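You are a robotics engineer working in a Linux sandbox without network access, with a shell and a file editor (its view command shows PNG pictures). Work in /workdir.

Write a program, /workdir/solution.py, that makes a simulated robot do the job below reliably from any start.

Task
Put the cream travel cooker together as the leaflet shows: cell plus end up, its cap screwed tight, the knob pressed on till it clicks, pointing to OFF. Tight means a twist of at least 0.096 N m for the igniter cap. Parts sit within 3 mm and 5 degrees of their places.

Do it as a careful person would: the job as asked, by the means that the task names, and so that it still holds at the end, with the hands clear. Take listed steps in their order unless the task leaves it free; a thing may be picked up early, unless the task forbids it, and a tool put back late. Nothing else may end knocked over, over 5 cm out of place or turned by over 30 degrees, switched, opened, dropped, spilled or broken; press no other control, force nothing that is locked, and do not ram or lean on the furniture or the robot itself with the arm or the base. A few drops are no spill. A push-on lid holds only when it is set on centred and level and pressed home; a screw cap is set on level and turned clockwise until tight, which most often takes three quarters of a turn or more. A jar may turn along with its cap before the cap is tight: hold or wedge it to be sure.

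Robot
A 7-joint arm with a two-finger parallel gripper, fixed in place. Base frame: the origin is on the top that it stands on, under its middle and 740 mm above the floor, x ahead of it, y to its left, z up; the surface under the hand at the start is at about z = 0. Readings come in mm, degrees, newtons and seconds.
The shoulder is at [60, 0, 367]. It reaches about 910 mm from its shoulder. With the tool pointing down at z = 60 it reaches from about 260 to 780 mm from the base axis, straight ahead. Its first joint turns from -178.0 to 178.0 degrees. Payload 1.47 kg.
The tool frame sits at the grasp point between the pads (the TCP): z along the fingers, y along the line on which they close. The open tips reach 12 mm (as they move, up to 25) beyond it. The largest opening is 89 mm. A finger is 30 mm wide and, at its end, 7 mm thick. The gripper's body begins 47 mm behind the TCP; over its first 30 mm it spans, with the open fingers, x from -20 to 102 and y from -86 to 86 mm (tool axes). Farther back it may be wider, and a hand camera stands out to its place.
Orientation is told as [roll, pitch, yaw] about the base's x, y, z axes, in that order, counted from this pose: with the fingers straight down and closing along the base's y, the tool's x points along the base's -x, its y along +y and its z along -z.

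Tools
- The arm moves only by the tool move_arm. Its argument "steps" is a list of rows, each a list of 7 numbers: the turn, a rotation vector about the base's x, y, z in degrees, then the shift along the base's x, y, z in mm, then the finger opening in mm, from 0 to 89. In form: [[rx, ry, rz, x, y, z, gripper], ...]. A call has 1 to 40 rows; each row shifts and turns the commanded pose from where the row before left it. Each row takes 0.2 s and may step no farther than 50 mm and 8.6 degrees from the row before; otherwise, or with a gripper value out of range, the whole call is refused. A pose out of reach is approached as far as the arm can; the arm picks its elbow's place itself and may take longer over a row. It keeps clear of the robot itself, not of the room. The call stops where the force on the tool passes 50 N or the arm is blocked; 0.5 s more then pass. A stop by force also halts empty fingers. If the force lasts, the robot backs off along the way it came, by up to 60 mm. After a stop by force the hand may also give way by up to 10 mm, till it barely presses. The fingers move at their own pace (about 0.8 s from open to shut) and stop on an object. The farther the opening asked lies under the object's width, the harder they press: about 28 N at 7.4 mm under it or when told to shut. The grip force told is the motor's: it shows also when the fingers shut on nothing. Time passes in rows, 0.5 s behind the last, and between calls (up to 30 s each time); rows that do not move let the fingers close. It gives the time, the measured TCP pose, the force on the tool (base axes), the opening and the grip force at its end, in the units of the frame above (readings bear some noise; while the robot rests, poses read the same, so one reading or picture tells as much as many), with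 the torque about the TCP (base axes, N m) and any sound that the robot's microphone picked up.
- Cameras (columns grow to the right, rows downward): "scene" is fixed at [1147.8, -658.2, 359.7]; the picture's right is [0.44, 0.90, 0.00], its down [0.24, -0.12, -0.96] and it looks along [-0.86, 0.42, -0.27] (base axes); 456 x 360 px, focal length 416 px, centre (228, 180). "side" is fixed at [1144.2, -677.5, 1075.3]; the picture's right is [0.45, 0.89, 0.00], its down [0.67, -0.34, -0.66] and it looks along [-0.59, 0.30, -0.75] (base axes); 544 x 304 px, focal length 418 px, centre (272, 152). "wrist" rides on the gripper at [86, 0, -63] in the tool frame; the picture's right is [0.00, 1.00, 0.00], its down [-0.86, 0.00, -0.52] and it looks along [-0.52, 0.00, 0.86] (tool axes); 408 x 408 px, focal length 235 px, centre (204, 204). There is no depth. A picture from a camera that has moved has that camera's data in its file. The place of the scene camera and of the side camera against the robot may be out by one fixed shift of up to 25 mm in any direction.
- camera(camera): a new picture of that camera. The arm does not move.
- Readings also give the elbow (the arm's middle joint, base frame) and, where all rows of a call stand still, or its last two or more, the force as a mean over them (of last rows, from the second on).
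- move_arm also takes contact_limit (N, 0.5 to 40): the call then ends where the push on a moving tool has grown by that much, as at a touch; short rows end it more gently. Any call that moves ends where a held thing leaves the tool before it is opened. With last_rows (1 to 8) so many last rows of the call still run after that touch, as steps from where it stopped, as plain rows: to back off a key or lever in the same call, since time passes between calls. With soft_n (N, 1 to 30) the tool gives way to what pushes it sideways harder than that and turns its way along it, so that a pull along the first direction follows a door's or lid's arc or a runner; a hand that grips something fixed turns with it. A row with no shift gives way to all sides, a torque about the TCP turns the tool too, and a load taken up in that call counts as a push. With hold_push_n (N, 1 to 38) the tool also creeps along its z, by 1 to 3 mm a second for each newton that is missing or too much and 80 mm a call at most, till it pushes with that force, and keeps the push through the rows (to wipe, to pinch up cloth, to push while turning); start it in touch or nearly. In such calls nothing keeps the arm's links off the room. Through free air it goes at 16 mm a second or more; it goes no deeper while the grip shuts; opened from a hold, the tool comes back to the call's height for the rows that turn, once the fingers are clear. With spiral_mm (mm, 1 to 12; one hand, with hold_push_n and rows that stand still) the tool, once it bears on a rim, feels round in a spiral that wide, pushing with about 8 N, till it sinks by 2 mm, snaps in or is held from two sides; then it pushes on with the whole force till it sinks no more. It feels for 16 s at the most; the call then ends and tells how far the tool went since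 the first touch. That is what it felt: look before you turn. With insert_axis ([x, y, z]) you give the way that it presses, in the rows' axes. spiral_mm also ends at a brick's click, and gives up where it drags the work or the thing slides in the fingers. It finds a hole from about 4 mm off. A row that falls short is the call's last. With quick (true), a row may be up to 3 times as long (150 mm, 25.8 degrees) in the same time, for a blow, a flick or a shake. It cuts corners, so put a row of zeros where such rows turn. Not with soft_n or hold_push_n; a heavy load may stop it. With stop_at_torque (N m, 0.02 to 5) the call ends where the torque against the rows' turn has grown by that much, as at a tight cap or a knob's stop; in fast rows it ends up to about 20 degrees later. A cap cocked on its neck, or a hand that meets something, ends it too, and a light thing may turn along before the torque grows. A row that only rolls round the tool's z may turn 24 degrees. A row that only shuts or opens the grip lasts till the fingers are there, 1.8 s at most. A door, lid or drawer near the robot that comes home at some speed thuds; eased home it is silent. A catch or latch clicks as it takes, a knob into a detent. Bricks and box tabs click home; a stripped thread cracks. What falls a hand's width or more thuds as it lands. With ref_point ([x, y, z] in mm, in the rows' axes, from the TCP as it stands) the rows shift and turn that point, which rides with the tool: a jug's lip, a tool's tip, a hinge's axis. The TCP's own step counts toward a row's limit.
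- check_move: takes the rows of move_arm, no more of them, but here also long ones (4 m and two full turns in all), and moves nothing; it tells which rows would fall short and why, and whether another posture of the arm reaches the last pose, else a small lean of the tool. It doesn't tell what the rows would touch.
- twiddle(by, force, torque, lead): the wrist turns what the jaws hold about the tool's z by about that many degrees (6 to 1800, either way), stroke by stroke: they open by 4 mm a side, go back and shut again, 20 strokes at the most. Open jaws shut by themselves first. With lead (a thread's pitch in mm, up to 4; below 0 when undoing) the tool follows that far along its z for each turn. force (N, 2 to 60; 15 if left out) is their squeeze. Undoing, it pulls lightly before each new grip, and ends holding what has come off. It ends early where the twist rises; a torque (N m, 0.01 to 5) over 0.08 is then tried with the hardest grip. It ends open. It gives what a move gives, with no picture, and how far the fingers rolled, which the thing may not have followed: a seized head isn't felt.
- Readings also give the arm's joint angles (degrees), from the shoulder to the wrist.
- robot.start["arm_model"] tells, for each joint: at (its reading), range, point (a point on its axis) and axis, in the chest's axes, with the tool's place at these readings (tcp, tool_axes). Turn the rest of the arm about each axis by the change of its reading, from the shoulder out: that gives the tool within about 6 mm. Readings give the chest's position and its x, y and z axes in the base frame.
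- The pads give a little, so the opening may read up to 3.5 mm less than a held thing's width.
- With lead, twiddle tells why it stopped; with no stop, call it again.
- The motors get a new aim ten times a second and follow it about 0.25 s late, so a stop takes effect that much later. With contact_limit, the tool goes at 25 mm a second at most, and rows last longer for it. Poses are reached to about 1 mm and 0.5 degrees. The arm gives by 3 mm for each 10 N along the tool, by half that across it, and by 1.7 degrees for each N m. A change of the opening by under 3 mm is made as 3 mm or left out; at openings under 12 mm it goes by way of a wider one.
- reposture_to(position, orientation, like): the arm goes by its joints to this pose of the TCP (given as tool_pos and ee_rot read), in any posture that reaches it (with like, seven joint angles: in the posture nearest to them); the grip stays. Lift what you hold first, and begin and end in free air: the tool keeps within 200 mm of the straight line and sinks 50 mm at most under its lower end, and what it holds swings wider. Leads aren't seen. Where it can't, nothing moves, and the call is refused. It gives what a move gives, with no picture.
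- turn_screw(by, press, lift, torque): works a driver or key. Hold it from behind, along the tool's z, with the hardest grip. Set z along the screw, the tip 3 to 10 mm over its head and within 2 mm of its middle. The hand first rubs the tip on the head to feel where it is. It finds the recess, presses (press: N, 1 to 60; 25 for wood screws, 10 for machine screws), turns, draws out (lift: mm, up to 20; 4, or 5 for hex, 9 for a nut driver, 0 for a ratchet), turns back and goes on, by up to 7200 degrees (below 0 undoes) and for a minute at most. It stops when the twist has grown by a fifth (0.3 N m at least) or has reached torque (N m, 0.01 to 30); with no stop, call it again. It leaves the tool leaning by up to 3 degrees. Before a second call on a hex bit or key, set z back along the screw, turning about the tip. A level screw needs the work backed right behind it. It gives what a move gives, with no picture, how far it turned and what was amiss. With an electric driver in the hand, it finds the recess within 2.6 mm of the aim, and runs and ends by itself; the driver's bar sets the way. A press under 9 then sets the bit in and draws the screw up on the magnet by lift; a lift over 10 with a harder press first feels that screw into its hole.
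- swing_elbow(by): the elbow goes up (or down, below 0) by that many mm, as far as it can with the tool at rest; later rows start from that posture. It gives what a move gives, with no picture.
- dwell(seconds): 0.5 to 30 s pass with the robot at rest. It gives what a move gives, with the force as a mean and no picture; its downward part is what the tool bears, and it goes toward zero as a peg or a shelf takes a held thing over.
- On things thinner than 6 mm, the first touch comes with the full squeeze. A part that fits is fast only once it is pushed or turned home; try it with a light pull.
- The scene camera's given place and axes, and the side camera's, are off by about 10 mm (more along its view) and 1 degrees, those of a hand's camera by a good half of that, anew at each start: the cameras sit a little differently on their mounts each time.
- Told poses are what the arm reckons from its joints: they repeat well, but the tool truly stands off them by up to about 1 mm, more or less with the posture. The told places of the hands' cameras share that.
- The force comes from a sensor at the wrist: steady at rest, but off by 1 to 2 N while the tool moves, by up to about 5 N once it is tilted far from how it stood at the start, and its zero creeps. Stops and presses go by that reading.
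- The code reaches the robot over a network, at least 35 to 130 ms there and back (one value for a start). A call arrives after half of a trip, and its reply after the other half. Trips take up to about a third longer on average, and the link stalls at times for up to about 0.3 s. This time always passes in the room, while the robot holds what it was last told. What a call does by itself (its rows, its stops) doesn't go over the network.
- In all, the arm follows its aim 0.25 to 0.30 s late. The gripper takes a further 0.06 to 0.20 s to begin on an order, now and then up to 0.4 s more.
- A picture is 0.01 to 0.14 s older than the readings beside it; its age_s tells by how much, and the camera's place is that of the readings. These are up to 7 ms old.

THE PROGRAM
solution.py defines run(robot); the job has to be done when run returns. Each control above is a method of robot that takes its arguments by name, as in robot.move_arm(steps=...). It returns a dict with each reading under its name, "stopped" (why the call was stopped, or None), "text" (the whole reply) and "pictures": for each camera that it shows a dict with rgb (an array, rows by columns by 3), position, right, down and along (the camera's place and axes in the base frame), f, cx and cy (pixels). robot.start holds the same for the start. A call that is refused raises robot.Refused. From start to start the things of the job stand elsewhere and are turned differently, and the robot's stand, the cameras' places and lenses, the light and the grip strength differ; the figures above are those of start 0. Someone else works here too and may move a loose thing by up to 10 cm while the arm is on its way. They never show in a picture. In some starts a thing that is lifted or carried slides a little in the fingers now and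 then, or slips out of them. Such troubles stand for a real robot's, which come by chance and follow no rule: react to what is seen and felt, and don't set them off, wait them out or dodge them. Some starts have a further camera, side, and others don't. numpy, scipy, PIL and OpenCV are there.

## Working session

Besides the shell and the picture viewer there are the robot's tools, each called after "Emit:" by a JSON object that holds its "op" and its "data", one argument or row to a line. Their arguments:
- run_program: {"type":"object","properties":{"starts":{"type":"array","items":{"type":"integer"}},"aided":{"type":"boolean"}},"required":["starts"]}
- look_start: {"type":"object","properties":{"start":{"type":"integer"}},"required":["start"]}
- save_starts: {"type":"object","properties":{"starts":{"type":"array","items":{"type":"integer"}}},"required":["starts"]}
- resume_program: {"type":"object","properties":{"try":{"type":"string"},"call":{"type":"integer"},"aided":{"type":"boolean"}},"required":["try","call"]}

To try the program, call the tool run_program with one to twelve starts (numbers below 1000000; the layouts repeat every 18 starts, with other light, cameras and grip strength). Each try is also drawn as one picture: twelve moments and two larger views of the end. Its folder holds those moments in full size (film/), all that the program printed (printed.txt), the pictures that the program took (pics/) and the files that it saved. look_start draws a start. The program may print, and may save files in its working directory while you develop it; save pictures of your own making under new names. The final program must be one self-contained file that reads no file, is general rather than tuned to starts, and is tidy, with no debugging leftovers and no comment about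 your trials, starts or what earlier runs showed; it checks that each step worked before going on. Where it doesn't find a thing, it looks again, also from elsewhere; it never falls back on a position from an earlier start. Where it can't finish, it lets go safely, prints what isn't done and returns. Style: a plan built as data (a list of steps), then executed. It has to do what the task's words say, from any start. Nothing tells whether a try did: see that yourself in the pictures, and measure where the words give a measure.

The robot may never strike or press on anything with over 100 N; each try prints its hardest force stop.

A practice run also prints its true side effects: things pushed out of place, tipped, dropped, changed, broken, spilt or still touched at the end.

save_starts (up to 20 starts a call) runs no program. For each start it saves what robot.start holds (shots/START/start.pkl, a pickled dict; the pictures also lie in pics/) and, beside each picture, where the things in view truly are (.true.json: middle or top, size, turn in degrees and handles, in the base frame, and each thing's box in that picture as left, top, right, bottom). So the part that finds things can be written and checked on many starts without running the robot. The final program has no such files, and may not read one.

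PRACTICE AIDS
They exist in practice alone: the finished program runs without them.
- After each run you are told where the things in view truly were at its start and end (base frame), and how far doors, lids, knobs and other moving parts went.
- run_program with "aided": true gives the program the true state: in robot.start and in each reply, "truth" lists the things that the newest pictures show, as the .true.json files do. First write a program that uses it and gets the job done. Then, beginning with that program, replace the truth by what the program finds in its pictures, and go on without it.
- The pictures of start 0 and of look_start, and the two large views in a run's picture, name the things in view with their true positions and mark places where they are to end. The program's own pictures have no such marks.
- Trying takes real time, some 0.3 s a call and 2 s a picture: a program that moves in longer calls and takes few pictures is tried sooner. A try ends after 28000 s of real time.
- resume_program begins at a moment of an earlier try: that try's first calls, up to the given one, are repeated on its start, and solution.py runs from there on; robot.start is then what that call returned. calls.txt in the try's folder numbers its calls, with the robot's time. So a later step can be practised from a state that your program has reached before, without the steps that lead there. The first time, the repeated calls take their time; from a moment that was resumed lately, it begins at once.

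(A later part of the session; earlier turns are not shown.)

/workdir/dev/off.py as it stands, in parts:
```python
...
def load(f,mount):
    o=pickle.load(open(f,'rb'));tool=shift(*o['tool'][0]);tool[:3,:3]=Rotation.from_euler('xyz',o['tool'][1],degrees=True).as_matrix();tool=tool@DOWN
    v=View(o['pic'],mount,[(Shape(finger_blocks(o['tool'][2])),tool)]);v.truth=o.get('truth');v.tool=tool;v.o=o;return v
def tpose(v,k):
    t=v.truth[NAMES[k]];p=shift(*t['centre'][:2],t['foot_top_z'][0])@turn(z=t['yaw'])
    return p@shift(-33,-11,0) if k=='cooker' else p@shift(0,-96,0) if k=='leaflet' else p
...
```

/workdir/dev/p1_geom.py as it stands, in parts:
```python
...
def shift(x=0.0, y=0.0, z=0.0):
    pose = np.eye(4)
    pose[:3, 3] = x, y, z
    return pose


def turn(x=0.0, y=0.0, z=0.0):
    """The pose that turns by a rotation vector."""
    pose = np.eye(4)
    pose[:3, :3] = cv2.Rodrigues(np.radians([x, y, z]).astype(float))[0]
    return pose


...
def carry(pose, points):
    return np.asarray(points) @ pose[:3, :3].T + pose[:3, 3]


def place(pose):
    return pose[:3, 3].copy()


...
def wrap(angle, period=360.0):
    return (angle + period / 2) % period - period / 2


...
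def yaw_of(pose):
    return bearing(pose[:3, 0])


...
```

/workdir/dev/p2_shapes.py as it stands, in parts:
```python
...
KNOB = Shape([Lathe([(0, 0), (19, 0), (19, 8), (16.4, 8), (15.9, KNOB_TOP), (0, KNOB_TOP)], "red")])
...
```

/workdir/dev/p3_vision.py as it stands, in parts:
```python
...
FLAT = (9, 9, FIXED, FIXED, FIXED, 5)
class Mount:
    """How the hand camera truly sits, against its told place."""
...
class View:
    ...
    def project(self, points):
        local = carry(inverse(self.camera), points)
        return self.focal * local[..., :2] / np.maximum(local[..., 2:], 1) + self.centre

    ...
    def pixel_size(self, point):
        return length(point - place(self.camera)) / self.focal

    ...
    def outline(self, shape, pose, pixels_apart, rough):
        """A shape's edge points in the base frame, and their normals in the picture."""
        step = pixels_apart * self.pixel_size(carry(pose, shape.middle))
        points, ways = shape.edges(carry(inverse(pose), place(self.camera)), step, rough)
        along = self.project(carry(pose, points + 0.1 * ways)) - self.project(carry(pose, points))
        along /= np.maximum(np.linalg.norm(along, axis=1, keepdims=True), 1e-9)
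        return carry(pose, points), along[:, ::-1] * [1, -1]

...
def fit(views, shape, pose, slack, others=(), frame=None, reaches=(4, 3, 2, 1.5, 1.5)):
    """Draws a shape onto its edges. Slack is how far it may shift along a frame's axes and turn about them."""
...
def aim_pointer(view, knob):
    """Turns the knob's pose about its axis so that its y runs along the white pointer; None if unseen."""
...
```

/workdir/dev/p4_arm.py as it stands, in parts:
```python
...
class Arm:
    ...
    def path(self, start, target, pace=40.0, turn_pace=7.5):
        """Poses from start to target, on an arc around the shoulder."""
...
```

```bash
cd /workdir
tail -12 runs/013_start0/log.txt | cut -c1-200; echo; grep -v ' pic$' runs/013_start2/log.txt | grep '#\|!!\|real' | grep -v '== \|# grasp' | cut -c1-190
```

```text
22 pic
23 t50 13x[-40 -173 -245 0] g89  -> [309.5 -360.5 501.9] [0.1 31.0 125.1] F[-0.1 0.1 0.1] T[-0.01 0.01 0.01] gap 88.8/0 q [28 127 -21] el631 
24 pic
25 t53 13x[-40 -290 -77 0] g89  -> [20.1 -436.9 501.7] [0.1 31.1 84.8] F[-0.1 0.2 0.2] T[0.00 -0.02 0.00] gap 88.8/0 q [16 128 -10] el642 
26 pic
   # leaflet [513.8 -82.3 -0.0] yaw 13.2 zax [0.0 -0.0] 0.40   ERR [-1.1 1.2 0.0] yaw -0.8 true tilt 0
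   # bowl [558.3 -278.3 4.0] yaw 0.0 zax [-0.0 0.0] 0.70   ERR [-2.7 0.7 -0.0] yaw -1.0 true tilt 0
   # trivet [6.2 -336.4 4.0] yaw 27.0 zax [0.0 0.0] 0.64   ERR [-1.8 0.6 0.0] yaw 0.0 true tilt 0
27 t77 27x[63 573 139 0] g89  -> [574.7 -314.6 500.6] [0.8 0.5 148.5] F[0.1 -0.3 0.0] T[0.05 0.02 0.00] gap 88.8/0 q [45 21 7] el537 !! out of reach, approached as far as the arm can: row 25 (row 25: 
   # TROUBLE a pose was out of reach
28 t78 7x[0 0 0 40] g89  -> [573.2 -313.9 502.8] [0.8 0.5 148.5] F[-0.1 -0.5 0.2] T[0.07 -0.01 -0.01] gap 88.8/0 q [44 22 8] el540 !! out of reach, approached as far as the arm can: row 1 (row 1: the 
real 78 s, cpu 25 s

   # cooker [412.5 -365.7 0.0] yaw -169.1 zax [-0.0 0.0] 0.56   ERR [2.1 5.3 0.0] yaw 0.9 true tilt 0
   # cooker [409.8 -370.0 0.0] yaw -169.5 zax [0.0 -0.0] 0.73 0.70 0.70 0.73 0.64 0.69   ERR [-0.6 1.1 0.0] yaw 0.5 true tilt 0
   # mount [3.8 -2.8 -2.8] yaw 0.3 zax [0.1 0.2] 
   # leaflet [137.1 -485.2 0.0] yaw 89.4 zax [-0.0 -0.0] 0.39   ERR [-4.9 0.7 -0.0] yaw -0.6 true tilt 0
   # bowl [273.3 -141.4 4.0] yaw -0.0 zax [0.0 -0.0] 0.73   ERR [-0.7 0.6 -0.0] yaw -93.0 true tilt 0
   # trivet [352.3 -698.9 4.0] yaw 16.1 zax [0.0 0.0] 0.40   ERR [-1.7 2.1 0.0] yaw 0.1 true tilt 0
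   # bowl [273.6 -141.0 4.0] yaw -0.0 zax [0.0 0.0] 0.83   ERR [-0.4 1.0 -0.0] yaw -93.0 true tilt 0
   # burner [245.1 -26.7 4.0] yaw -0.0 zax [0.0 -0.0] 0.69   ERR [-0.9 1.3 -0.0] yaw -93.0 true tilt 0
   # crown [330.0 -25.3 4.0] yaw -0.0 zax [0.0 -0.0] 0.42   ERR [-1.0 0.7 -0.0] yaw -93.0 true tilt 0
   # cell [398.3 -171.3 8.0] yaw -0.0 zax [0.0 -0.0] 0.56   ERR [-0.7 1.7 -0.0] yaw -93.0 true tilt 0
   # knob [398.4 -28.3 4.0] yaw 0.0 zax [0.0 -0.0] 0.62   ERR [-0.6 1.7 -0.0] yaw -143.0 true tilt 0
   # cap [394.6 -105.5 4.0] yaw -0.0 zax [0.0 0.0] 0.75   ERR [-0.4 1.5 0.0] yaw -93.0 true tilt 0
   # tray [318.9 -96.9 -0.0] yaw 0.6 zax [0.0 0.0] 0.57
   # bowl [273.4 -140.5 4.0] yaw 0.0 zax [-0.0 0.0] 0.84   ERR [-0.6 1.5 -0.0] yaw -93.0 true tilt 0
   # bowl [273.8 -140.5 4.0] yaw -0.0 zax [-0.0 0.0] 0.82   ERR [-0.2 1.5 -0.0] yaw -93.0 true tilt 0
   # bowl [273.7 -140.5 4.0] yaw -0.0 zax [-0.0 0.0]    ERR [-0.3 1.5 0.0] yaw -93.0 true tilt 0
35 t90 12x[-0 0 -0 -50] g22 {'contact_limit': 5} -> [232.1 -182.6 62.4] [0.2 -0.1 135.2] F[0.1 -0.2 -0.1] T[0.02 0.01 0.00] gap 21.6/0 q [7 170 22] el649 !! stopped in row 10: TOUCH
   # TROUBLE the fingers met something beside the bowl
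   # bowl [269.6 -133.3 4.0] yaw -0.0 zax [-0.0 0.0] 0.14   ERR [-36.4 13.7 0.0] yaw -93.0 true tilt 0
   # bowl [305.1 -146.4 4.0] yaw -0.0 zax [-0.0 0.0] 0.87   ERR [-0.9 0.6 0.0] yaw -93.0 true tilt 0
   # TROUBLE the bowl has moved
   # bowl [305.3 -146.3 4.0] yaw -0.0 zax [-0.0 0.0] 0.85   ERR [-0.7 0.7 0.0] yaw -93.0 true tilt 0
   # bowl [305.4 -146.4 4.0] yaw -0.0 zax [-0.0 0.0] 0.83   ERR [-0.6 0.6 0.0] yaw -93.0 true tilt 0
   # bowl [305.4 -146.4 4.1] yaw -0.0 zax [-0.0 0.0]    ERR [-0.6 0.6 0.1] yaw -93.0 true tilt 0
   # bowl [305.3 -146.3 4.1] yaw -0.0 zax [-0.0 0.0] 0.77   ERR [-0.7 0.7 0.1] yaw -93.0 true tilt 0
   # hold [-0.8 -58.6 47.1] yaw -44.9 zax [0.2 0.1] 0.72
   # bowl [304.5 -146.3 4.1] yaw -0.0 zax [-0.0 0.0]    ERR [0.5 0.7 0.1] yaw -94.0 true tilt 0
   # hold [-1.4 -58.4 47.7] yaw -44.9 zax [0.2 0.3] 0.71
   # bowl [303.1 -145.6 38.3] yaw -0.1 zax [-0.3 -0.4]    ERR [-0.9 1.3 -0.7] yaw -94.1 true tilt 0
   # hold [-1.4 -58.0 47.6] yaw -44.9 zax [0.1 0.3] 0.66
   # bowl [409.4 -370.4 114.5] yaw -4.5 zax [-0.0 0.1]    ERR [-0.6 1.6 -0.5] yaw -93.5 true tilt 0
   # cooker [409.7 -370.0 0.0] yaw -169.4 zax [0.0 -0.0] 0.77   ERR [-0.8 1.1 0.0] yaw 0.6 true tilt 0
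   # hold [-1.2 -58.0 47.6] yaw -44.9 zax [0.2 0.1] 0.69
   # bowl [410.1 -369.8 87.7] yaw -4.5 zax [0.1 0.1]    ERR [-0.8 1.2 -0.3] yaw -93.5 true tilt 0
   # cooker [409.8 -370.0 0.0] yaw -169.5 zax [0.0 -0.0] 0.74   ERR [-0.6 1.1 0.0] yaw 0.5 true tilt 0
60 t130 25x[-0 -0 -0 -34] g0 {'contact_limit': 3} -> [366.8 -408.9 101.3] [0.2 0.2 130.6] F[-0.4 0.1 0.4] T[0.03 0.03 -0.01] gap 4.8/26 q [33 118 18] el584 !! stopped in row 23: TOUCH
   # proud [410.0 -370.5 53.5] yaw -4.5 zax [0.0 0.1] -0.48
   # cooker [409.7 -370.0 0.0] yaw -169.5 zax [0.0 -0.0] 0.72   ERR [-0.8 1.2 0.0] yaw 0.5 true tilt 0
   # bowl [409.8 -370.2 53.3] yaw -4.5 zax [-0.5 -0.0] 0.85   ERR [-0.3 1.8 -0.7] yaw -93.5 true tilt 0
   # seated [0.2 -0.2 -0.7] yaw -0.0 zax [-0.5 -0.1] 
   # burner [245.5 -26.9 4.0] yaw -0.0 zax [0.0 -0.0] 0.70   ERR [-0.5 1.1 -0.0] yaw -93.0 true tilt 0
   # burner [245.2 -26.7 4.0] yaw -0.0 zax [0.0 0.0] 0.62   ERR [-0.8 1.3 -0.0] yaw -93.0 true tilt 0
   # burner [245.4 -26.8 4.1] yaw -0.0 zax [0.0 0.0]    ERR [-0.6 1.2 0.1] yaw -93.0 true tilt 0
   # burner [245.5 -27.0 4.1] yaw 0.0 zax [0.0 0.0] 0.52   ERR [-0.5 1.0 0.1] yaw -93.0 true tilt 0
   # hold [3.4 -1.1 47.5] yaw -10.4 zax [-8.3 0.2] 0.46
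   # burner [245.5 -26.0 4.1] yaw -0.0 zax [0.0 0.0]    ERR [-0.5 1.0 0.1] yaw -94.0 true tilt 0
   # hold [2.6 -1.2 48.0] yaw -10.4 zax [-7.9 0.3] 0.51
   # burner [244.3 -26.1 38.8] yaw 0.0 zax [0.4 -0.0]    ERR [-1.5 0.9 -0.2] yaw -94.0 true tilt 0
   # hold [2.3 -0.7 47.7] yaw -10.4 zax [-8.0 0.2] 0.57
   # burner [408.8 -370.8 115.1] yaw -34.4 zax [-0.1 0.1]    ERR [-1.3 1.2 0.1] yaw -93.4 true tilt 0
   # cooker [409.9 -370.1 0.0] yaw -169.5 zax [0.0 -0.0] 0.73   ERR [-0.6 1.1 0.0] yaw 0.5 true tilt 0
   # hold [2.2 -0.7 47.9] yaw -10.4 zax [-8.0 0.3] 0.54
   # burner [410.0 -369.8 87.8] yaw -34.4 zax [-0.1 0.1]    ERR [-1.1 1.2 -0.2] yaw -93.4 true tilt 0
   # cooker [409.7 -369.9 0.0] yaw -169.5 zax [0.0 -0.0] 0.72   ERR [-0.7 1.3 0.0] yaw 0.5 true tilt 0
84 t171 25x[-0 -0 -0 -34] g0 {'contact_limit': 3} -> [412.9 -373.4 101.6] [0.2 -8.0 135.3] F[-0.5 0.0 -0.3] T[0.07 0.01 -0.02] gap 54.4/27 q [7 110 2] el583 !! stopped in row 23: TOUCH
   # proud [410.1 -369.9 53.9] yaw -34.4 zax [-0.1 -0.0] -0.12
   # cooker [409.9 -370.1 0.0] yaw -169.5 zax [0.0 -0.0] 0.73   ERR [-0.6 1.0 0.0] yaw 0.5 true tilt 0
   # burner [410.0 -370.1 53.9] yaw -34.5 zax [0.4 -0.2] 0.74   ERR [-0.9 0.8 -0.1] yaw -93.5 true tilt 0
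   # seated [0.1 0.1 -0.1] yaw -0.0 zax [0.4 0.0] 
   # crown [330.5 -25.5 4.0] yaw -0.0 zax [0.0 -0.0] 0.40   ERR [-0.5 0.5 0.0] yaw -93.0 true tilt 0
   # crown [330.5 -25.7 4.0] yaw -0.0 zax [0.0 0.0] 0.38   ERR [-0.5 0.3 -0.0] yaw -93.0 true tilt 0
   # crown [330.4 -25.4 3.6] yaw -0.0 zax [0.0 -0.0]    ERR [-0.6 0.6 -0.4] yaw -93.0 true tilt 0
   # crown [330.5 -25.6 3.6] yaw -0.0 zax [0.0 -0.0] 0.72   ERR [-0.5 0.4 -0.4] yaw -93.0 true tilt 0
   # hold [-0.9 -0.3 25.5] yaw -59.9 zax [0.1 0.1] 0.71
   # crown [330.6 -25.4 3.6] yaw -0.0 zax [0.0 -0.0]    ERR [-0.4 0.6 -0.4] yaw -93.0 true tilt 0
   # hold [-2.0 -0.3 26.3] yaw -59.9 zax [0.8 0.1] 0.74
   # crown [330.1 -23.7 37.8] yaw 0.0 zax [0.2 -0.6]    ERR [-0.8 2.2 -1.2] yaw -93.0 true tilt 0
   # hold [-1.8 -0.6 26.1] yaw -59.9 zax [0.7 0.1] 0.58
   # crown [410.3 -370.3 134.8] yaw 10.6 zax [0.2 0.1]    ERR [-0.7 1.7 -1.2] yaw -93.4 true tilt 1
   # cooker [409.9 -370.0 0.0] yaw -169.5 zax [0.0 -0.0] 0.77   ERR [-0.5 1.1 0.0] yaw 0.5 true tilt 0
   # hold [-1.6 -0.6 26.0] yaw -59.9 zax [0.6 0.1] 0.65
   # crown [410.1 -370.1 108.1] yaw 10.6 zax [0.1 0.2]    ERR [-0.9 1.9 -0.9] yaw -93.4 true tilt 1
   # cooker [409.7 -370.0 0.0] yaw -169.5 zax [0.0 -0.0] 0.74   ERR [-0.7 1.2 0.0] yaw 0.5 true tilt 0
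108 t210 13x[-0 -0 0 -15] g0 {'contact_limit': 3} -> [411.0 -371.7 118.4] [-0.2 0.5 130.7] F[-0.2 0.0 -0.3] T[0.04 0.04 -0.01] gap 57.5/27 q [16 119 12] el603 !! stopped in row 11: TOUCH
   # proud [410.6 -370.2 92.4] yaw 10.6 zax [-0.1 -0.3] -0.58
   # cooker [409.9 -370.0 0.0] yaw -169.5 zax [0.0 -0.0] 0.72   ERR [-0.5 1.2 0.0] yaw 0.5 true tilt 0
   # crown [410.6 -370.6 92.6] yaw 10.5 zax [0.4 -0.2] 0.65   ERR [-0.3 1.4 -0.4] yaw -93.5 true tilt 0
   # seated [0.6 -0.7 -0.4] yaw 0.0 zax [0.3 -0.3] 
   # trivet [352.8 -699.4 4.0] yaw 16.1 zax [0.0 0.0] 0.76   ERR [-1.2 1.6 -0.0] yaw 0.1 true tilt 0
   # trivet [352.8 -699.3 4.0] yaw 16.2 zax [0.0 0.0] 0.78   ERR [-1.2 1.7 -0.0] yaw 0.2 true tilt 0
   # trivet [352.8 -699.4 3.8] yaw 16.1 zax [0.0 0.0]    ERR [-1.2 1.6 -0.2] yaw 0.1 true tilt 0
   # trivet [353.4 -699.3 3.8] yaw 16.4 zax [0.0 0.0] 0.76   ERR [-0.6 1.7 -0.2] yaw 0.4 true tilt 0
   # hold [-7.1 61.2 69.8] yaw -46.1 zax [8.1 -0.0] 0.71
   # trivet [352.7 -699.4 3.8] yaw 16.8 zax [0.0 0.0]    ERR [-1.3 0.6 -0.2] yaw 0.8 true tilt 0
   # hold [-7.3 61.1 70.1] yaw -45.5 zax [8.6 -0.4] 0.74
   # trivet [352.4 -698.7 38.3] yaw 16.2 zax [0.7 -0.1]    ERR [-1.2 1.2 -0.7] yaw 0.2 true tilt 0
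   # hold [-6.9 61.4 70.0] yaw -45.3 zax [8.5 -0.5] 0.71
   # trivet [410.3 -370.1 110.0] yaw 10.5 zax [0.2 0.1]    ERR [-0.6 0.9 -0.0] yaw -0.5 true tilt 0
   # cooker [410.1 -370.1 0.0] yaw -170.0 zax [0.0 -0.0] 0.70   ERR [-0.5 1.3 0.0] yaw -0.0 true tilt 0
   # hold [-7.0 61.7 69.9] yaw -45.4 zax [8.5 -0.5] 0.76
   # trivet [410.8 -370.0 83.2] yaw 10.0 zax [-0.0 -0.1]    ERR [-1.2 1.0 0.2] yaw 0.0 true tilt 1
   # cooker [409.9 -370.2 0.0] yaw -170.0 zax [0.0 -0.0] 0.63   ERR [-0.7 1.3 0.0] yaw -0.0 true tilt 0
133 t246 11x[-0 -0 0 -13] g0 {'contact_limit': 3} -> [442.8 -318.5 140.0] [-0.1 8.5 145.0] F[0.0 0.2 -2.0] T[0.01 -0.03 -0.02] gap 49.6/28 q [20 130 5] el625 !! stopped in row 10: TOUCH
   # proud [410.3 -370.9 69.7] yaw 10.0 zax [0.3 0.3] -0.32
   # cooker [410.2 -370.2 0.0] yaw -169.5 zax [0.0 -0.0] 0.74   ERR [-0.3 1.0 0.0] yaw 0.5 true tilt 0
   # trivet [410.1 -370.7 69.3] yaw 9.9 zax [0.7 0.1] 0.74   ERR [-0.5 0.4 -0.7] yaw -0.1 true tilt 0
   # seated [-0.1 -0.5 -0.7] yaw -0.5 zax [0.7 -0.1] 
   # cell [398.2 -171.9 8.0] yaw -0.0 zax [0.0 -0.0] 0.42   ERR [-0.8 1.1 -0.0] yaw -93.0 true tilt 0
   # cell [398.3 -171.7 8.0] yaw -0.0 zax [0.0 -0.0] 0.51   ERR [-0.7 1.3 -0.0] yaw -93.0 true tilt 0
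   # cell [398.3 -171.8 8.0] yaw -0.0 zax [0.0 -0.0]    ERR [-0.7 1.2 0.0] yaw -93.0 true tilt 0
   # cell [398.3 -172.0 8.0] yaw -0.0 zax [0.0 -0.0] 0.59   ERR [-0.7 1.0 0.0] yaw -93.0 true tilt 0
   # hold [-0.2 0.3 59.6] yaw -30.1 zax [0.0 -0.0] 0.28
   # cell [398.2 -171.9 8.0] yaw -0.0 zax [0.0 -0.0]    ERR [-0.8 0.1 0.0] yaw -93.0 true tilt 1
   # hold [-1.4 -0.1 60.4] yaw -30.1 zax [0.2 -0.4] 0.53
   # cell [396.9 -171.0 42.6] yaw -0.0 zax [0.3 0.2]    ERR [-2.0 1.1 -1.4] yaw -93.0 true tilt 1
   # hold [-0.1 0.4 58.0] yaw -30.1 zax [1.9 -0.8] 0.55
   # cell [293.1 -449.3 114.9] yaw -34.4 zax [1.0 -1.3]    ERR [-0.4 0.1 0.9] yaw -93.4 true tilt 1
   # cooker [409.5 -370.0 0.0] yaw -169.4 zax [0.0 -0.0] 0.75   ERR [-0.9 1.1 0.0] yaw 0.6 true tilt 0
   # hold [-0.4 0.3 58.3] yaw -30.1 zax [1.3 -0.9] 0.62
   # cell [292.9 -447.6 85.2] yaw -34.3 zax [-0.3 0.4]    ERR [-0.2 0.6 1.2] yaw -93.3 true tilt 2
   # cooker [409.5 -369.7 0.0] yaw -169.4 zax [0.0 -0.0] 0.71   ERR [-0.9 1.4 0.0] yaw 0.6 true tilt 0
158 t288 33x[-0 -0 0 -46] g0 {'contact_limit': 3} -> [291.8 -447.1 103.3] [-0.7 1.4 115.6] F[-0.2 0.0 -0.1] T[0.02 -0.01 -0.01] gap 14.1/27 q [11 122 8] el602 !! stopped in row 27: TOUCH
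   # proud [292.6 -447.8 45.0] yaw -34.3 zax [0.2 0.2] 5.01
159 t305 5x[0 0 0 0] g0 {'hold_push_n': 6, 'spiral_mm': 4, 'insert_axis': [0, 0, -1]} -> [290.9 -447.4 103.3] [-1.5 1.8 114.4] F[10.9 2.2 3.2] T[0.05 -0.24 0.00] gap 14.1/28 q [10 123 7] el6
   # proud [292.6 -448.2 45.0] yaw -35.5 zax [-0.7 0.2] 5.03
   # TROUBLE the cell does not go into its seat
   # hold [0.8 -0.6 61.1] yaw -30.3 zax [-3.7 -0.1] 0.65
   # cell [293.7 -448.0 109.9] yaw -34.6 zax [-2.9 4.3]    ERR [-1.6 2.9 -1.2] yaw -100.6 true tilt 6
   # cooker [409.4 -369.8 0.0] yaw -169.4 zax [0.0 -0.0] 0.77   ERR [-1.0 1.3 0.0] yaw 0.6 true tilt 0
   # hold [2.2 -0.6 58.5] yaw -30.3 zax [-2.0 0.4] 0.57
   # cell [292.7 -448.9 87.9] yaw -34.4 zax [0.6 -1.8]    ERR [-0.1 1.3 0.8] yaw -101.4 true tilt 1
   # cooker [409.4 -369.7 0.0] yaw -169.4 zax [0.0 -0.0] 0.70   ERR [-1.1 1.4 0.0] yaw 0.6 true tilt 0
167 t319 33x[-0 -0 -0 -46] g0 {'contact_limit': 3} -> [292.5 -448.3 103.4] [0.3 -2.3 115.4] F[-0.2 0.2 -0.2] T[0.00 -0.02 -0.01] gap 13.7/27 q [8 118 7] el598 !! stopped in row 27: TOUCH
   # proud [292.7 -448.0 44.8] yaw -34.4 zax [0.1 -0.3] 4.83
168 t336 5x[0 0 0 0] g0 {'hold_push_n': 6, 'spiral_mm': 4, 'insert_axis': [0, 0, -1]} -> [292.7 -448.0 103.4] [0.1 -2.8 115.7] F[-1.5 1.1 5.6] T[0.09 0.00 0.01] gap 13.7/28 q [7 118 6] el597
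   # proud [292.8 -447.1 44.8] yaw -34.1 zax [0.1 -0.8] 4.84
   # TROUBLE the cell does not go into its seat
   # hold [1.5 -0.5 58.6] yaw -30.2 zax [-0.8 0.3] 0.61
   # cell [292.4 -446.8 112.5] yaw -34.7 zax [0.7 -1.0]    ERR [-0.3 0.8 0.5] yaw -101.7 true tilt 1
   # cooker [409.5 -369.8 0.0] yaw -169.4 zax [0.0 -0.0] 0.77   ERR [-0.9 1.3 0.0] yaw 0.6 true tilt 0
   # hold [1.6 -0.4 58.9] yaw -30.3 zax [-1.7 0.2] 0.60
   # cell [292.5 -447.3 84.8] yaw -34.7 zax [-0.2 0.6]    ERR [-0.5 1.0 0.8] yaw -101.7 true tilt 2
   # cooker [409.7 -369.6 0.0] yaw -169.4 zax [0.0 -0.0] 0.72   ERR [-0.8 1.5 0.0] yaw 0.6 true tilt 0
176 t351 33x[-0 -0 0 -46] g0 {'contact_limit': 3} -> [293.3 -447.6 103.3] [0.2 -1.7 115.5] F[0.0 0.2 0.3] T[0.01 0.01 -0.01] gap 13.7/28 q [6 119 6] el599 !! stopped in row 27: TOUCH
   # proud [293.5 -447.4 44.4] yaw -34.2 zax [-0.0 0.0] 4.39
177 t368 5x[0 0 0 0] g0 {'hold_push_n': 6, 'spiral_mm': 4, 'insert_axis': [0, 0, -1]} -> [291.7 -449.0 103.4] [-1.3 -1.6 115.0] F[7.0 6.2 4.5] T[0.14 -0.16 -0.01] gap 13.7/28 q [5 119 3] el5
   # proud [293.3 -448.3 44.5] yaw -34.8 zax [-1.4 -0.5] 4.51
   # TROUBLE the cell does not go into its seat
   # hold [0.7 -0.8 60.0] yaw -30.3 zax [-0.7 0.8] 0.63
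   # cell [293.3 -446.2 112.4] yaw -34.3 zax [-0.1 -1.4]    ERR [-0.7 1.2 0.4] yaw -103.3 true tilt 1
   # cooker [409.5 -369.9 0.0] yaw -169.4 zax [0.0 -0.0] 0.74   ERR [-1.0 1.2 0.0] yaw 0.6 true tilt 0
   # hold [0.7 -0.7 59.4] yaw -30.3 zax [-1.2 0.9] 0.63
   # cell [292.7 -447.8 85.7] yaw -34.3 zax [-0.6 0.5]    ERR [-0.6 1.4 -0.3] yaw -103.3 true tilt 2
   # cooker [409.4 -369.8 0.0] yaw -169.4 zax [0.0 -0.0] 0.72   ERR [-1.0 1.4 0.0] yaw 0.6 true tilt 0
185 t382 33x[-0 -0 -0 -45] g0 {'contact_limit': 3} -> [293.1 -448.1 103.4] [0.8 -0.9 115.4] F[-0.4 -0.4 0.1] T[0.11 -0.04 -0.02] gap 13.7/28 q [3 120 5] el600 !! stopped in row 28: TOUCH
   # proud [292.9 -447.9 44.0] yaw -34.3 zax [-0.2 0.2] 4.03
186 t400 5x[0 0 0 0] g0 {'hold_push_n': 6, 'spiral_mm': 4, 'insert_axis': [0, 0, -1]} -> [291.8 -447.8 103.3] [0.3 -0.7 118.2] F[11.3 3.8 3.9] T[0.09 -0.24 0.02] gap 13.7/28 q [3 120 2] el60
   # proud [292.1 -447.6 43.9] yaw -31.5 zax [-0.8 0.1] 3.93
   # cooker [409.5 -369.9 0.0] yaw -169.5 zax [0.0 -0.0] 0.66   ERR [-0.9 1.3 0.0] yaw 0.5 true tilt 0
   # cell [292.8 -447.1 41.0] yaw -34.5 zax [1.4 -0.3] 0.39   ERR [-0.6 0.7 1.0] yaw -111.5 true tilt 0
   # seated [-0.2 0.4 1.0] yaw -0.0 zax [1.3 0.5] 
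   # cap [394.7 -106.0 4.0] yaw 0.0 zax [-0.0 0.0] 0.79   ERR [-0.3 1.0 -0.0] yaw -93.0 true tilt 0
   # cap [394.8 -106.2 4.0] yaw 0.0 zax [-0.0 0.0] 0.80   ERR [-0.2 0.8 -0.0] yaw -93.0 true tilt 0
   # cap [394.5 -106.0 3.7] yaw -0.0 zax [-0.0 0.0]    ERR [-0.5 1.0 -0.3] yaw -93.0 true tilt 0
   # cap [394.5 -106.0 3.7] yaw 0.0 zax [-0.0 0.0] 0.85   ERR [-0.5 1.0 -0.3] yaw -93.0 true tilt 0
   # hold [-0.3 -1.0 34.1] yaw -20.0 zax [-0.1 0.0] 0.76
   # cap [394.7 -105.2 3.7] yaw -0.0 zax [-0.0 0.0]    ERR [-1.3 0.8 -0.3] yaw -93.0 true tilt 0
   # hold [0.1 -1.1 34.1] yaw -20.0 zax [-1.1 0.1] 0.78
   # cap [395.0 -105.4 38.8] yaw 0.0 zax [-0.9 0.2]    ERR [-1.2 1.7 -0.2] yaw -93.0 true tilt 0
   # hold [-1.2 -0.2 34.7] yaw -20.0 zax [-0.4 0.2] 0.47
   # cap [292.2 -446.8 124.8] yaw -49.4 zax [-0.1 -0.4]    ERR [-0.8 2.1 -1.2] yaw -92.4 true tilt 1
   # cooker [409.4 -370.0 0.0] yaw -169.4 zax [0.0 -0.0] 0.69   ERR [-1.0 1.1 0.0] yaw 0.6 true tilt 0
   # hold [-0.9 -0.0 34.3] yaw -20.0 zax [-0.4 0.2] 0.54
   # cap [292.7 -447.6 98.4] yaw -49.4 zax [0.0 -0.5]    ERR [-0.3 2.3 -0.6] yaw -92.4 true tilt 1
   # cooker [409.5 -370.0 0.0] yaw -169.4 zax [0.0 -0.0] 0.70   ERR [-0.9 1.1 0.0] yaw 0.6 true tilt 0
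212 t443 19x[0 0 0 -24] g0 {'contact_limit': 3} -> [292.8 -449.0 110.3] [0.1 -0.1 110.6] F[-0.1 0.2 0.0] T[0.03 -0.01 -0.01] gap 30.9/28 q [3 120 9] el604 !! stopped in row 15: TOUCH
   # proud [292.5 -448.1 76.0] yaw -49.4 zax [-0.1 0.2] 1.98
213 t449 5x[0 0 0 0] g0 {'hold_push_n': 6, 'spiral_mm': 4, 'insert_axis': [0, 0, -1]} -> [293.2 -448.5 108.0] [-0.2 -0.2 110.7] F[0.3 -0.5 0.2] T[0.09 0.01 -0.02] gap 30.0/28 q [3 120 8] el6
   # proud [293.0 -447.5 73.7] yaw -49.3 zax [-0.4 0.0] -0.32
217 t504 twiddle {'by': 900, 'force': 20, 'torque': 0.2, 'lead': 2} -> [293.3 -449.0 104.1] [0.5 -0.2 -1.3] F[0.0 -0.2 -0.1] T[0.05 0.00 -0.03] gap 45.6/0 q [-34 118 96] el586 !! fingers rol
   # cooker [410.1 -369.7 0.0] yaw -169.5 zax [0.0 -0.0] 0.73   ERR [-0.4 1.4 0.0] yaw 0.5 true tilt 0
   # cap [293.2 -447.8 69.9] yaw -49.5 zax [0.8 -0.3] 0.78   ERR [0.4 1.2 -0.1] yaw -78.5 true tilt 0
   # seated [0.3 -0.3 -0.1] yaw -0.0 zax [0.7 0.5] 
   # knob [398.7 -28.9 4.0] yaw 0.0 zax [0.0 0.0] 0.67   ERR [-0.3 1.1 -0.0] yaw -143.0 true tilt 0
   # knob [398.7 -28.8 4.0] yaw 140.2 zax [0.0 -0.0] 0.60   ERR [-0.3 1.2 -0.0] yaw -2.8 true tilt 0
   # knob [398.6 -28.8 3.8] yaw 136.5 zax [0.0 -0.0]    ERR [-0.4 1.2 -0.2] yaw -6.5 true tilt 0
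   # knob [398.3 -28.5 3.8] yaw 136.5 zax [0.0 -0.0] 0.53   ERR [-0.7 1.5 -0.2] yaw -6.5 true tilt 0
   # hold [-0.9 -0.9 34.8] yaw -155.8 zax [-0.1 -0.2] 0.64
   # knob [398.4 -28.0 3.8] yaw 132.3 zax [0.0 -0.0]    ERR [-0.6 1.0 -0.2] yaw -10.7 true tilt 0
   # hold [-2.0 -0.8 35.7] yaw -154.6 zax [1.0 -0.2] 0.73
   # knob [397.7 -27.1 37.7] yaw 131.1 zax [1.0 -0.5]    ERR [-2.1 1.8 -1.3] yaw -11.9 true tilt 0
   # hold [-0.7 -1.1 35.6] yaw -154.1 zax [1.0 -0.1] 0.64
   # knob [273.8 -335.2 118.4] yaw -170.1 zax [0.2 0.0]    ERR [-1.2 0.8 -1.6] yaw -13.1 true tilt 1
   # cooker [409.4 -369.8 0.0] yaw -169.3 zax [0.0 -0.0] 0.63   ERR [-0.9 1.2 0.0] yaw 0.7 true tilt 0
   # hold [-0.9 -1.1 35.7] yaw -154.1 zax [1.1 -0.1] 0.64
   # knob [271.7 -337.2 91.5] yaw -169.3 zax [-0.2 0.0]    ERR [-1.3 0.8 -1.5] yaw -12.3 true tilt 1
   # cooker [409.4 -370.0 0.0] yaw -169.3 zax [0.0 -0.0] 0.49   ERR [-1.0 1.1 0.0] yaw 0.7 true tilt 0
243 t545 15x[-0 0 0 -18] g0 {'contact_limit': 3} -> [272.4 -337.9 116.1] [-0.1 1.1 -143.4] F[-0.7 0.2 -0.5] T[-0.04 -0.04 -0.02] gap 32.3/28 q [-38 143 -113] el638 !! stopped in row 7: TOUCH
   # proud [271.5 -337.1 80.4] yaw -169.3 zax [-0.0 0.0] 7.43
244 t553 5x[0 0 0 0] g0 {'hold_push_n': 6, 'spiral_mm': 4, 'insert_axis': [0, 0, -1]} -> [271.4 -337.5 107.7] [1.1 1.9 -143.5] F[0.2 -0.3 1.4] T[0.01 0.00 -0.02] gap 32.3/28 q [-34 144 -116]
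   # proud [271.4 -337.0 72.0] yaw -169.5 zax [-1.4 0.5] -0.99
250 t560 3x[0 -0 0 -2] g0  -> [271.8 -337.9 105.6] [1.3 2.0 -143.5] F[-1.7 3.5 18.1] T[0.11 0.08 0.00] gap 32.3/27 q [-34 144 -117] el635 !! heard: snap
   # pushed -0.80 1.31 -9.00
   # cooker [410.4 -370.5 0.0] yaw -169.4 zax [0.0 -0.0] 0.67   ERR [0.0 0.6 0.0] yaw 0.6 true tilt 0
   # knob [271.8 -336.8 70.8] yaw -163.9 zax [0.7 0.3] 0.67   ERR [-1.1 1.3 -1.2] yaw -6.9 true tilt 0
   # seated [1.1 -0.6 -1.2] yaw 5.5 zax [-0.7 -0.1] 
real 808 s, cpu 63 s
```

```bash
cd /workdir && cat >> dev/off.py <<'E'
import re
def mount_of(d):
    l=[x for x in open(d+'/log.txt') if '# mount' in x][-1]; n=[float(x) for x in re.findall(r'-?\d+\.\d+',l)]
    m=Mount(); m.offset=shift(*n[:3])@turn(-n[5],n[4],n[3])
    if os.path.exists(d+'/mount.npy'): m.offset=np.load(d+'/mount.npy')
    return m
def pics_of(d,title):
    out=[];cur=None
    for l in open(d+'/log.txt'):
        if '# == ' in l: cur=l.split('== ')[1].split()
        if l.endswith(' pic\n') and title in ' '.join(cur[:-1]): out.append((d+'/v%03d.pkl'%int(l.split()[0]),cur[-1]))
    return out
def crop(v,p,r,out=300,things=()):
    c=v.project(p); h=r/v.pixel_size(p); sc=out/(2*h)
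    M=np.array([[sc,0,out/2-sc*c[0]],[0,sc,out/2-sc*c[1]]]); im=cv2.warpAffine(v.o['pic']['rgb'][...,::-1].copy(),M,(out,out),flags=cv2.INTER_CUBIC)
    for sh,ps in things:
        P,n=v.outline(sh,ps,3,True)
        for u in v.project(P)@M[:,:2].T+M[:,2]: cv2.circle(im,(int(round(u[0])),int(round(u[1]))),1,(0,255,0),-1)
    return im
def sheet(ims,n,f='/tmp/m.png'):
    ims=ims+[ims[0]*0]*(-len(ims)%n); cv2.imwrite(f,np.vstack([np.hstack(ims[i:i+n]) for i in range(0,len(ims),n)]))
E
cat > /tmp/t.py <<'E'
exec(open('/workdir/dev/off.py').read())
ims=[]
for d in ('runs/013_start2','runs/013_start1'):
    m=mount_of(d)
    for f,a in pics_of(d,'knob'):
        v=load(f,m); p=fit([v],KNOB,tpose(v,'knob'),FLAT); q=aim_pointer(v,p)
        print(f,a,place(p)-place(tpose(v,'knob')),None if q is None else round(wrap(yaw_of(q)-yaw_of(tpose(v,'knob'))),1))
        ims.append(crop(v,carry(p,(0,0,12)),30,400,[(KNOB,p)]))
sheet(ims,4)
E
python3 /tmp/t.py
```

```text
runs/013_start2/v225.pkl pick [-0.19  1.22 -0.  ] -2.8
runs/013_start2/v228.pkl pick [-0.14  1.23 -0.  ] -5.9
runs/013_start2/v231.pkl pick [-0.38  1.33 -0.  ] -10.3
runs/013_start2/v233.pkl pick [-0.22  0.88 -0.  ] -10.1
runs/013_start2/v235.pkl pick [-0.86  1.3  -0.  ] -9.0
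runs/013_start2/v239.pkl seat [-0.67  1.32 -0.  ] -11.5
runs/013_start2/v241.pkl seat [-0.92  1.16 -0.  ] -11.5
runs/013_start2/v256.pkl inspect [-0.46  1.69 -0.  ] -5.2
runs/013_start1/v180.pkl pick [ 0.94  0.44 -0.  ] -1.0
runs/013_start1/v183.pkl pick [ 0.97  0.51 -0.  ] -0.6
runs/013_start1/v186.pkl pick [ 0.93  0.15 -0.  ] -0.5
runs/013_start1/v188.pkl pick [ 1.05  1.1  -0.  ] -0.6
runs/013_start1/v190.pkl pick [ 0.58  0.45 -0.  ] -0.3
runs/013_start1/v193.pkl seat [ 1.12  1.29 -0.  ] -1.6
runs/013_start1/v195.pkl seat [ 0.47  0.49 -0.  ] -0.7
runs/013_start1/v219.pkl inspect [ 0.25  1.63 -0.  ] -1.4
```

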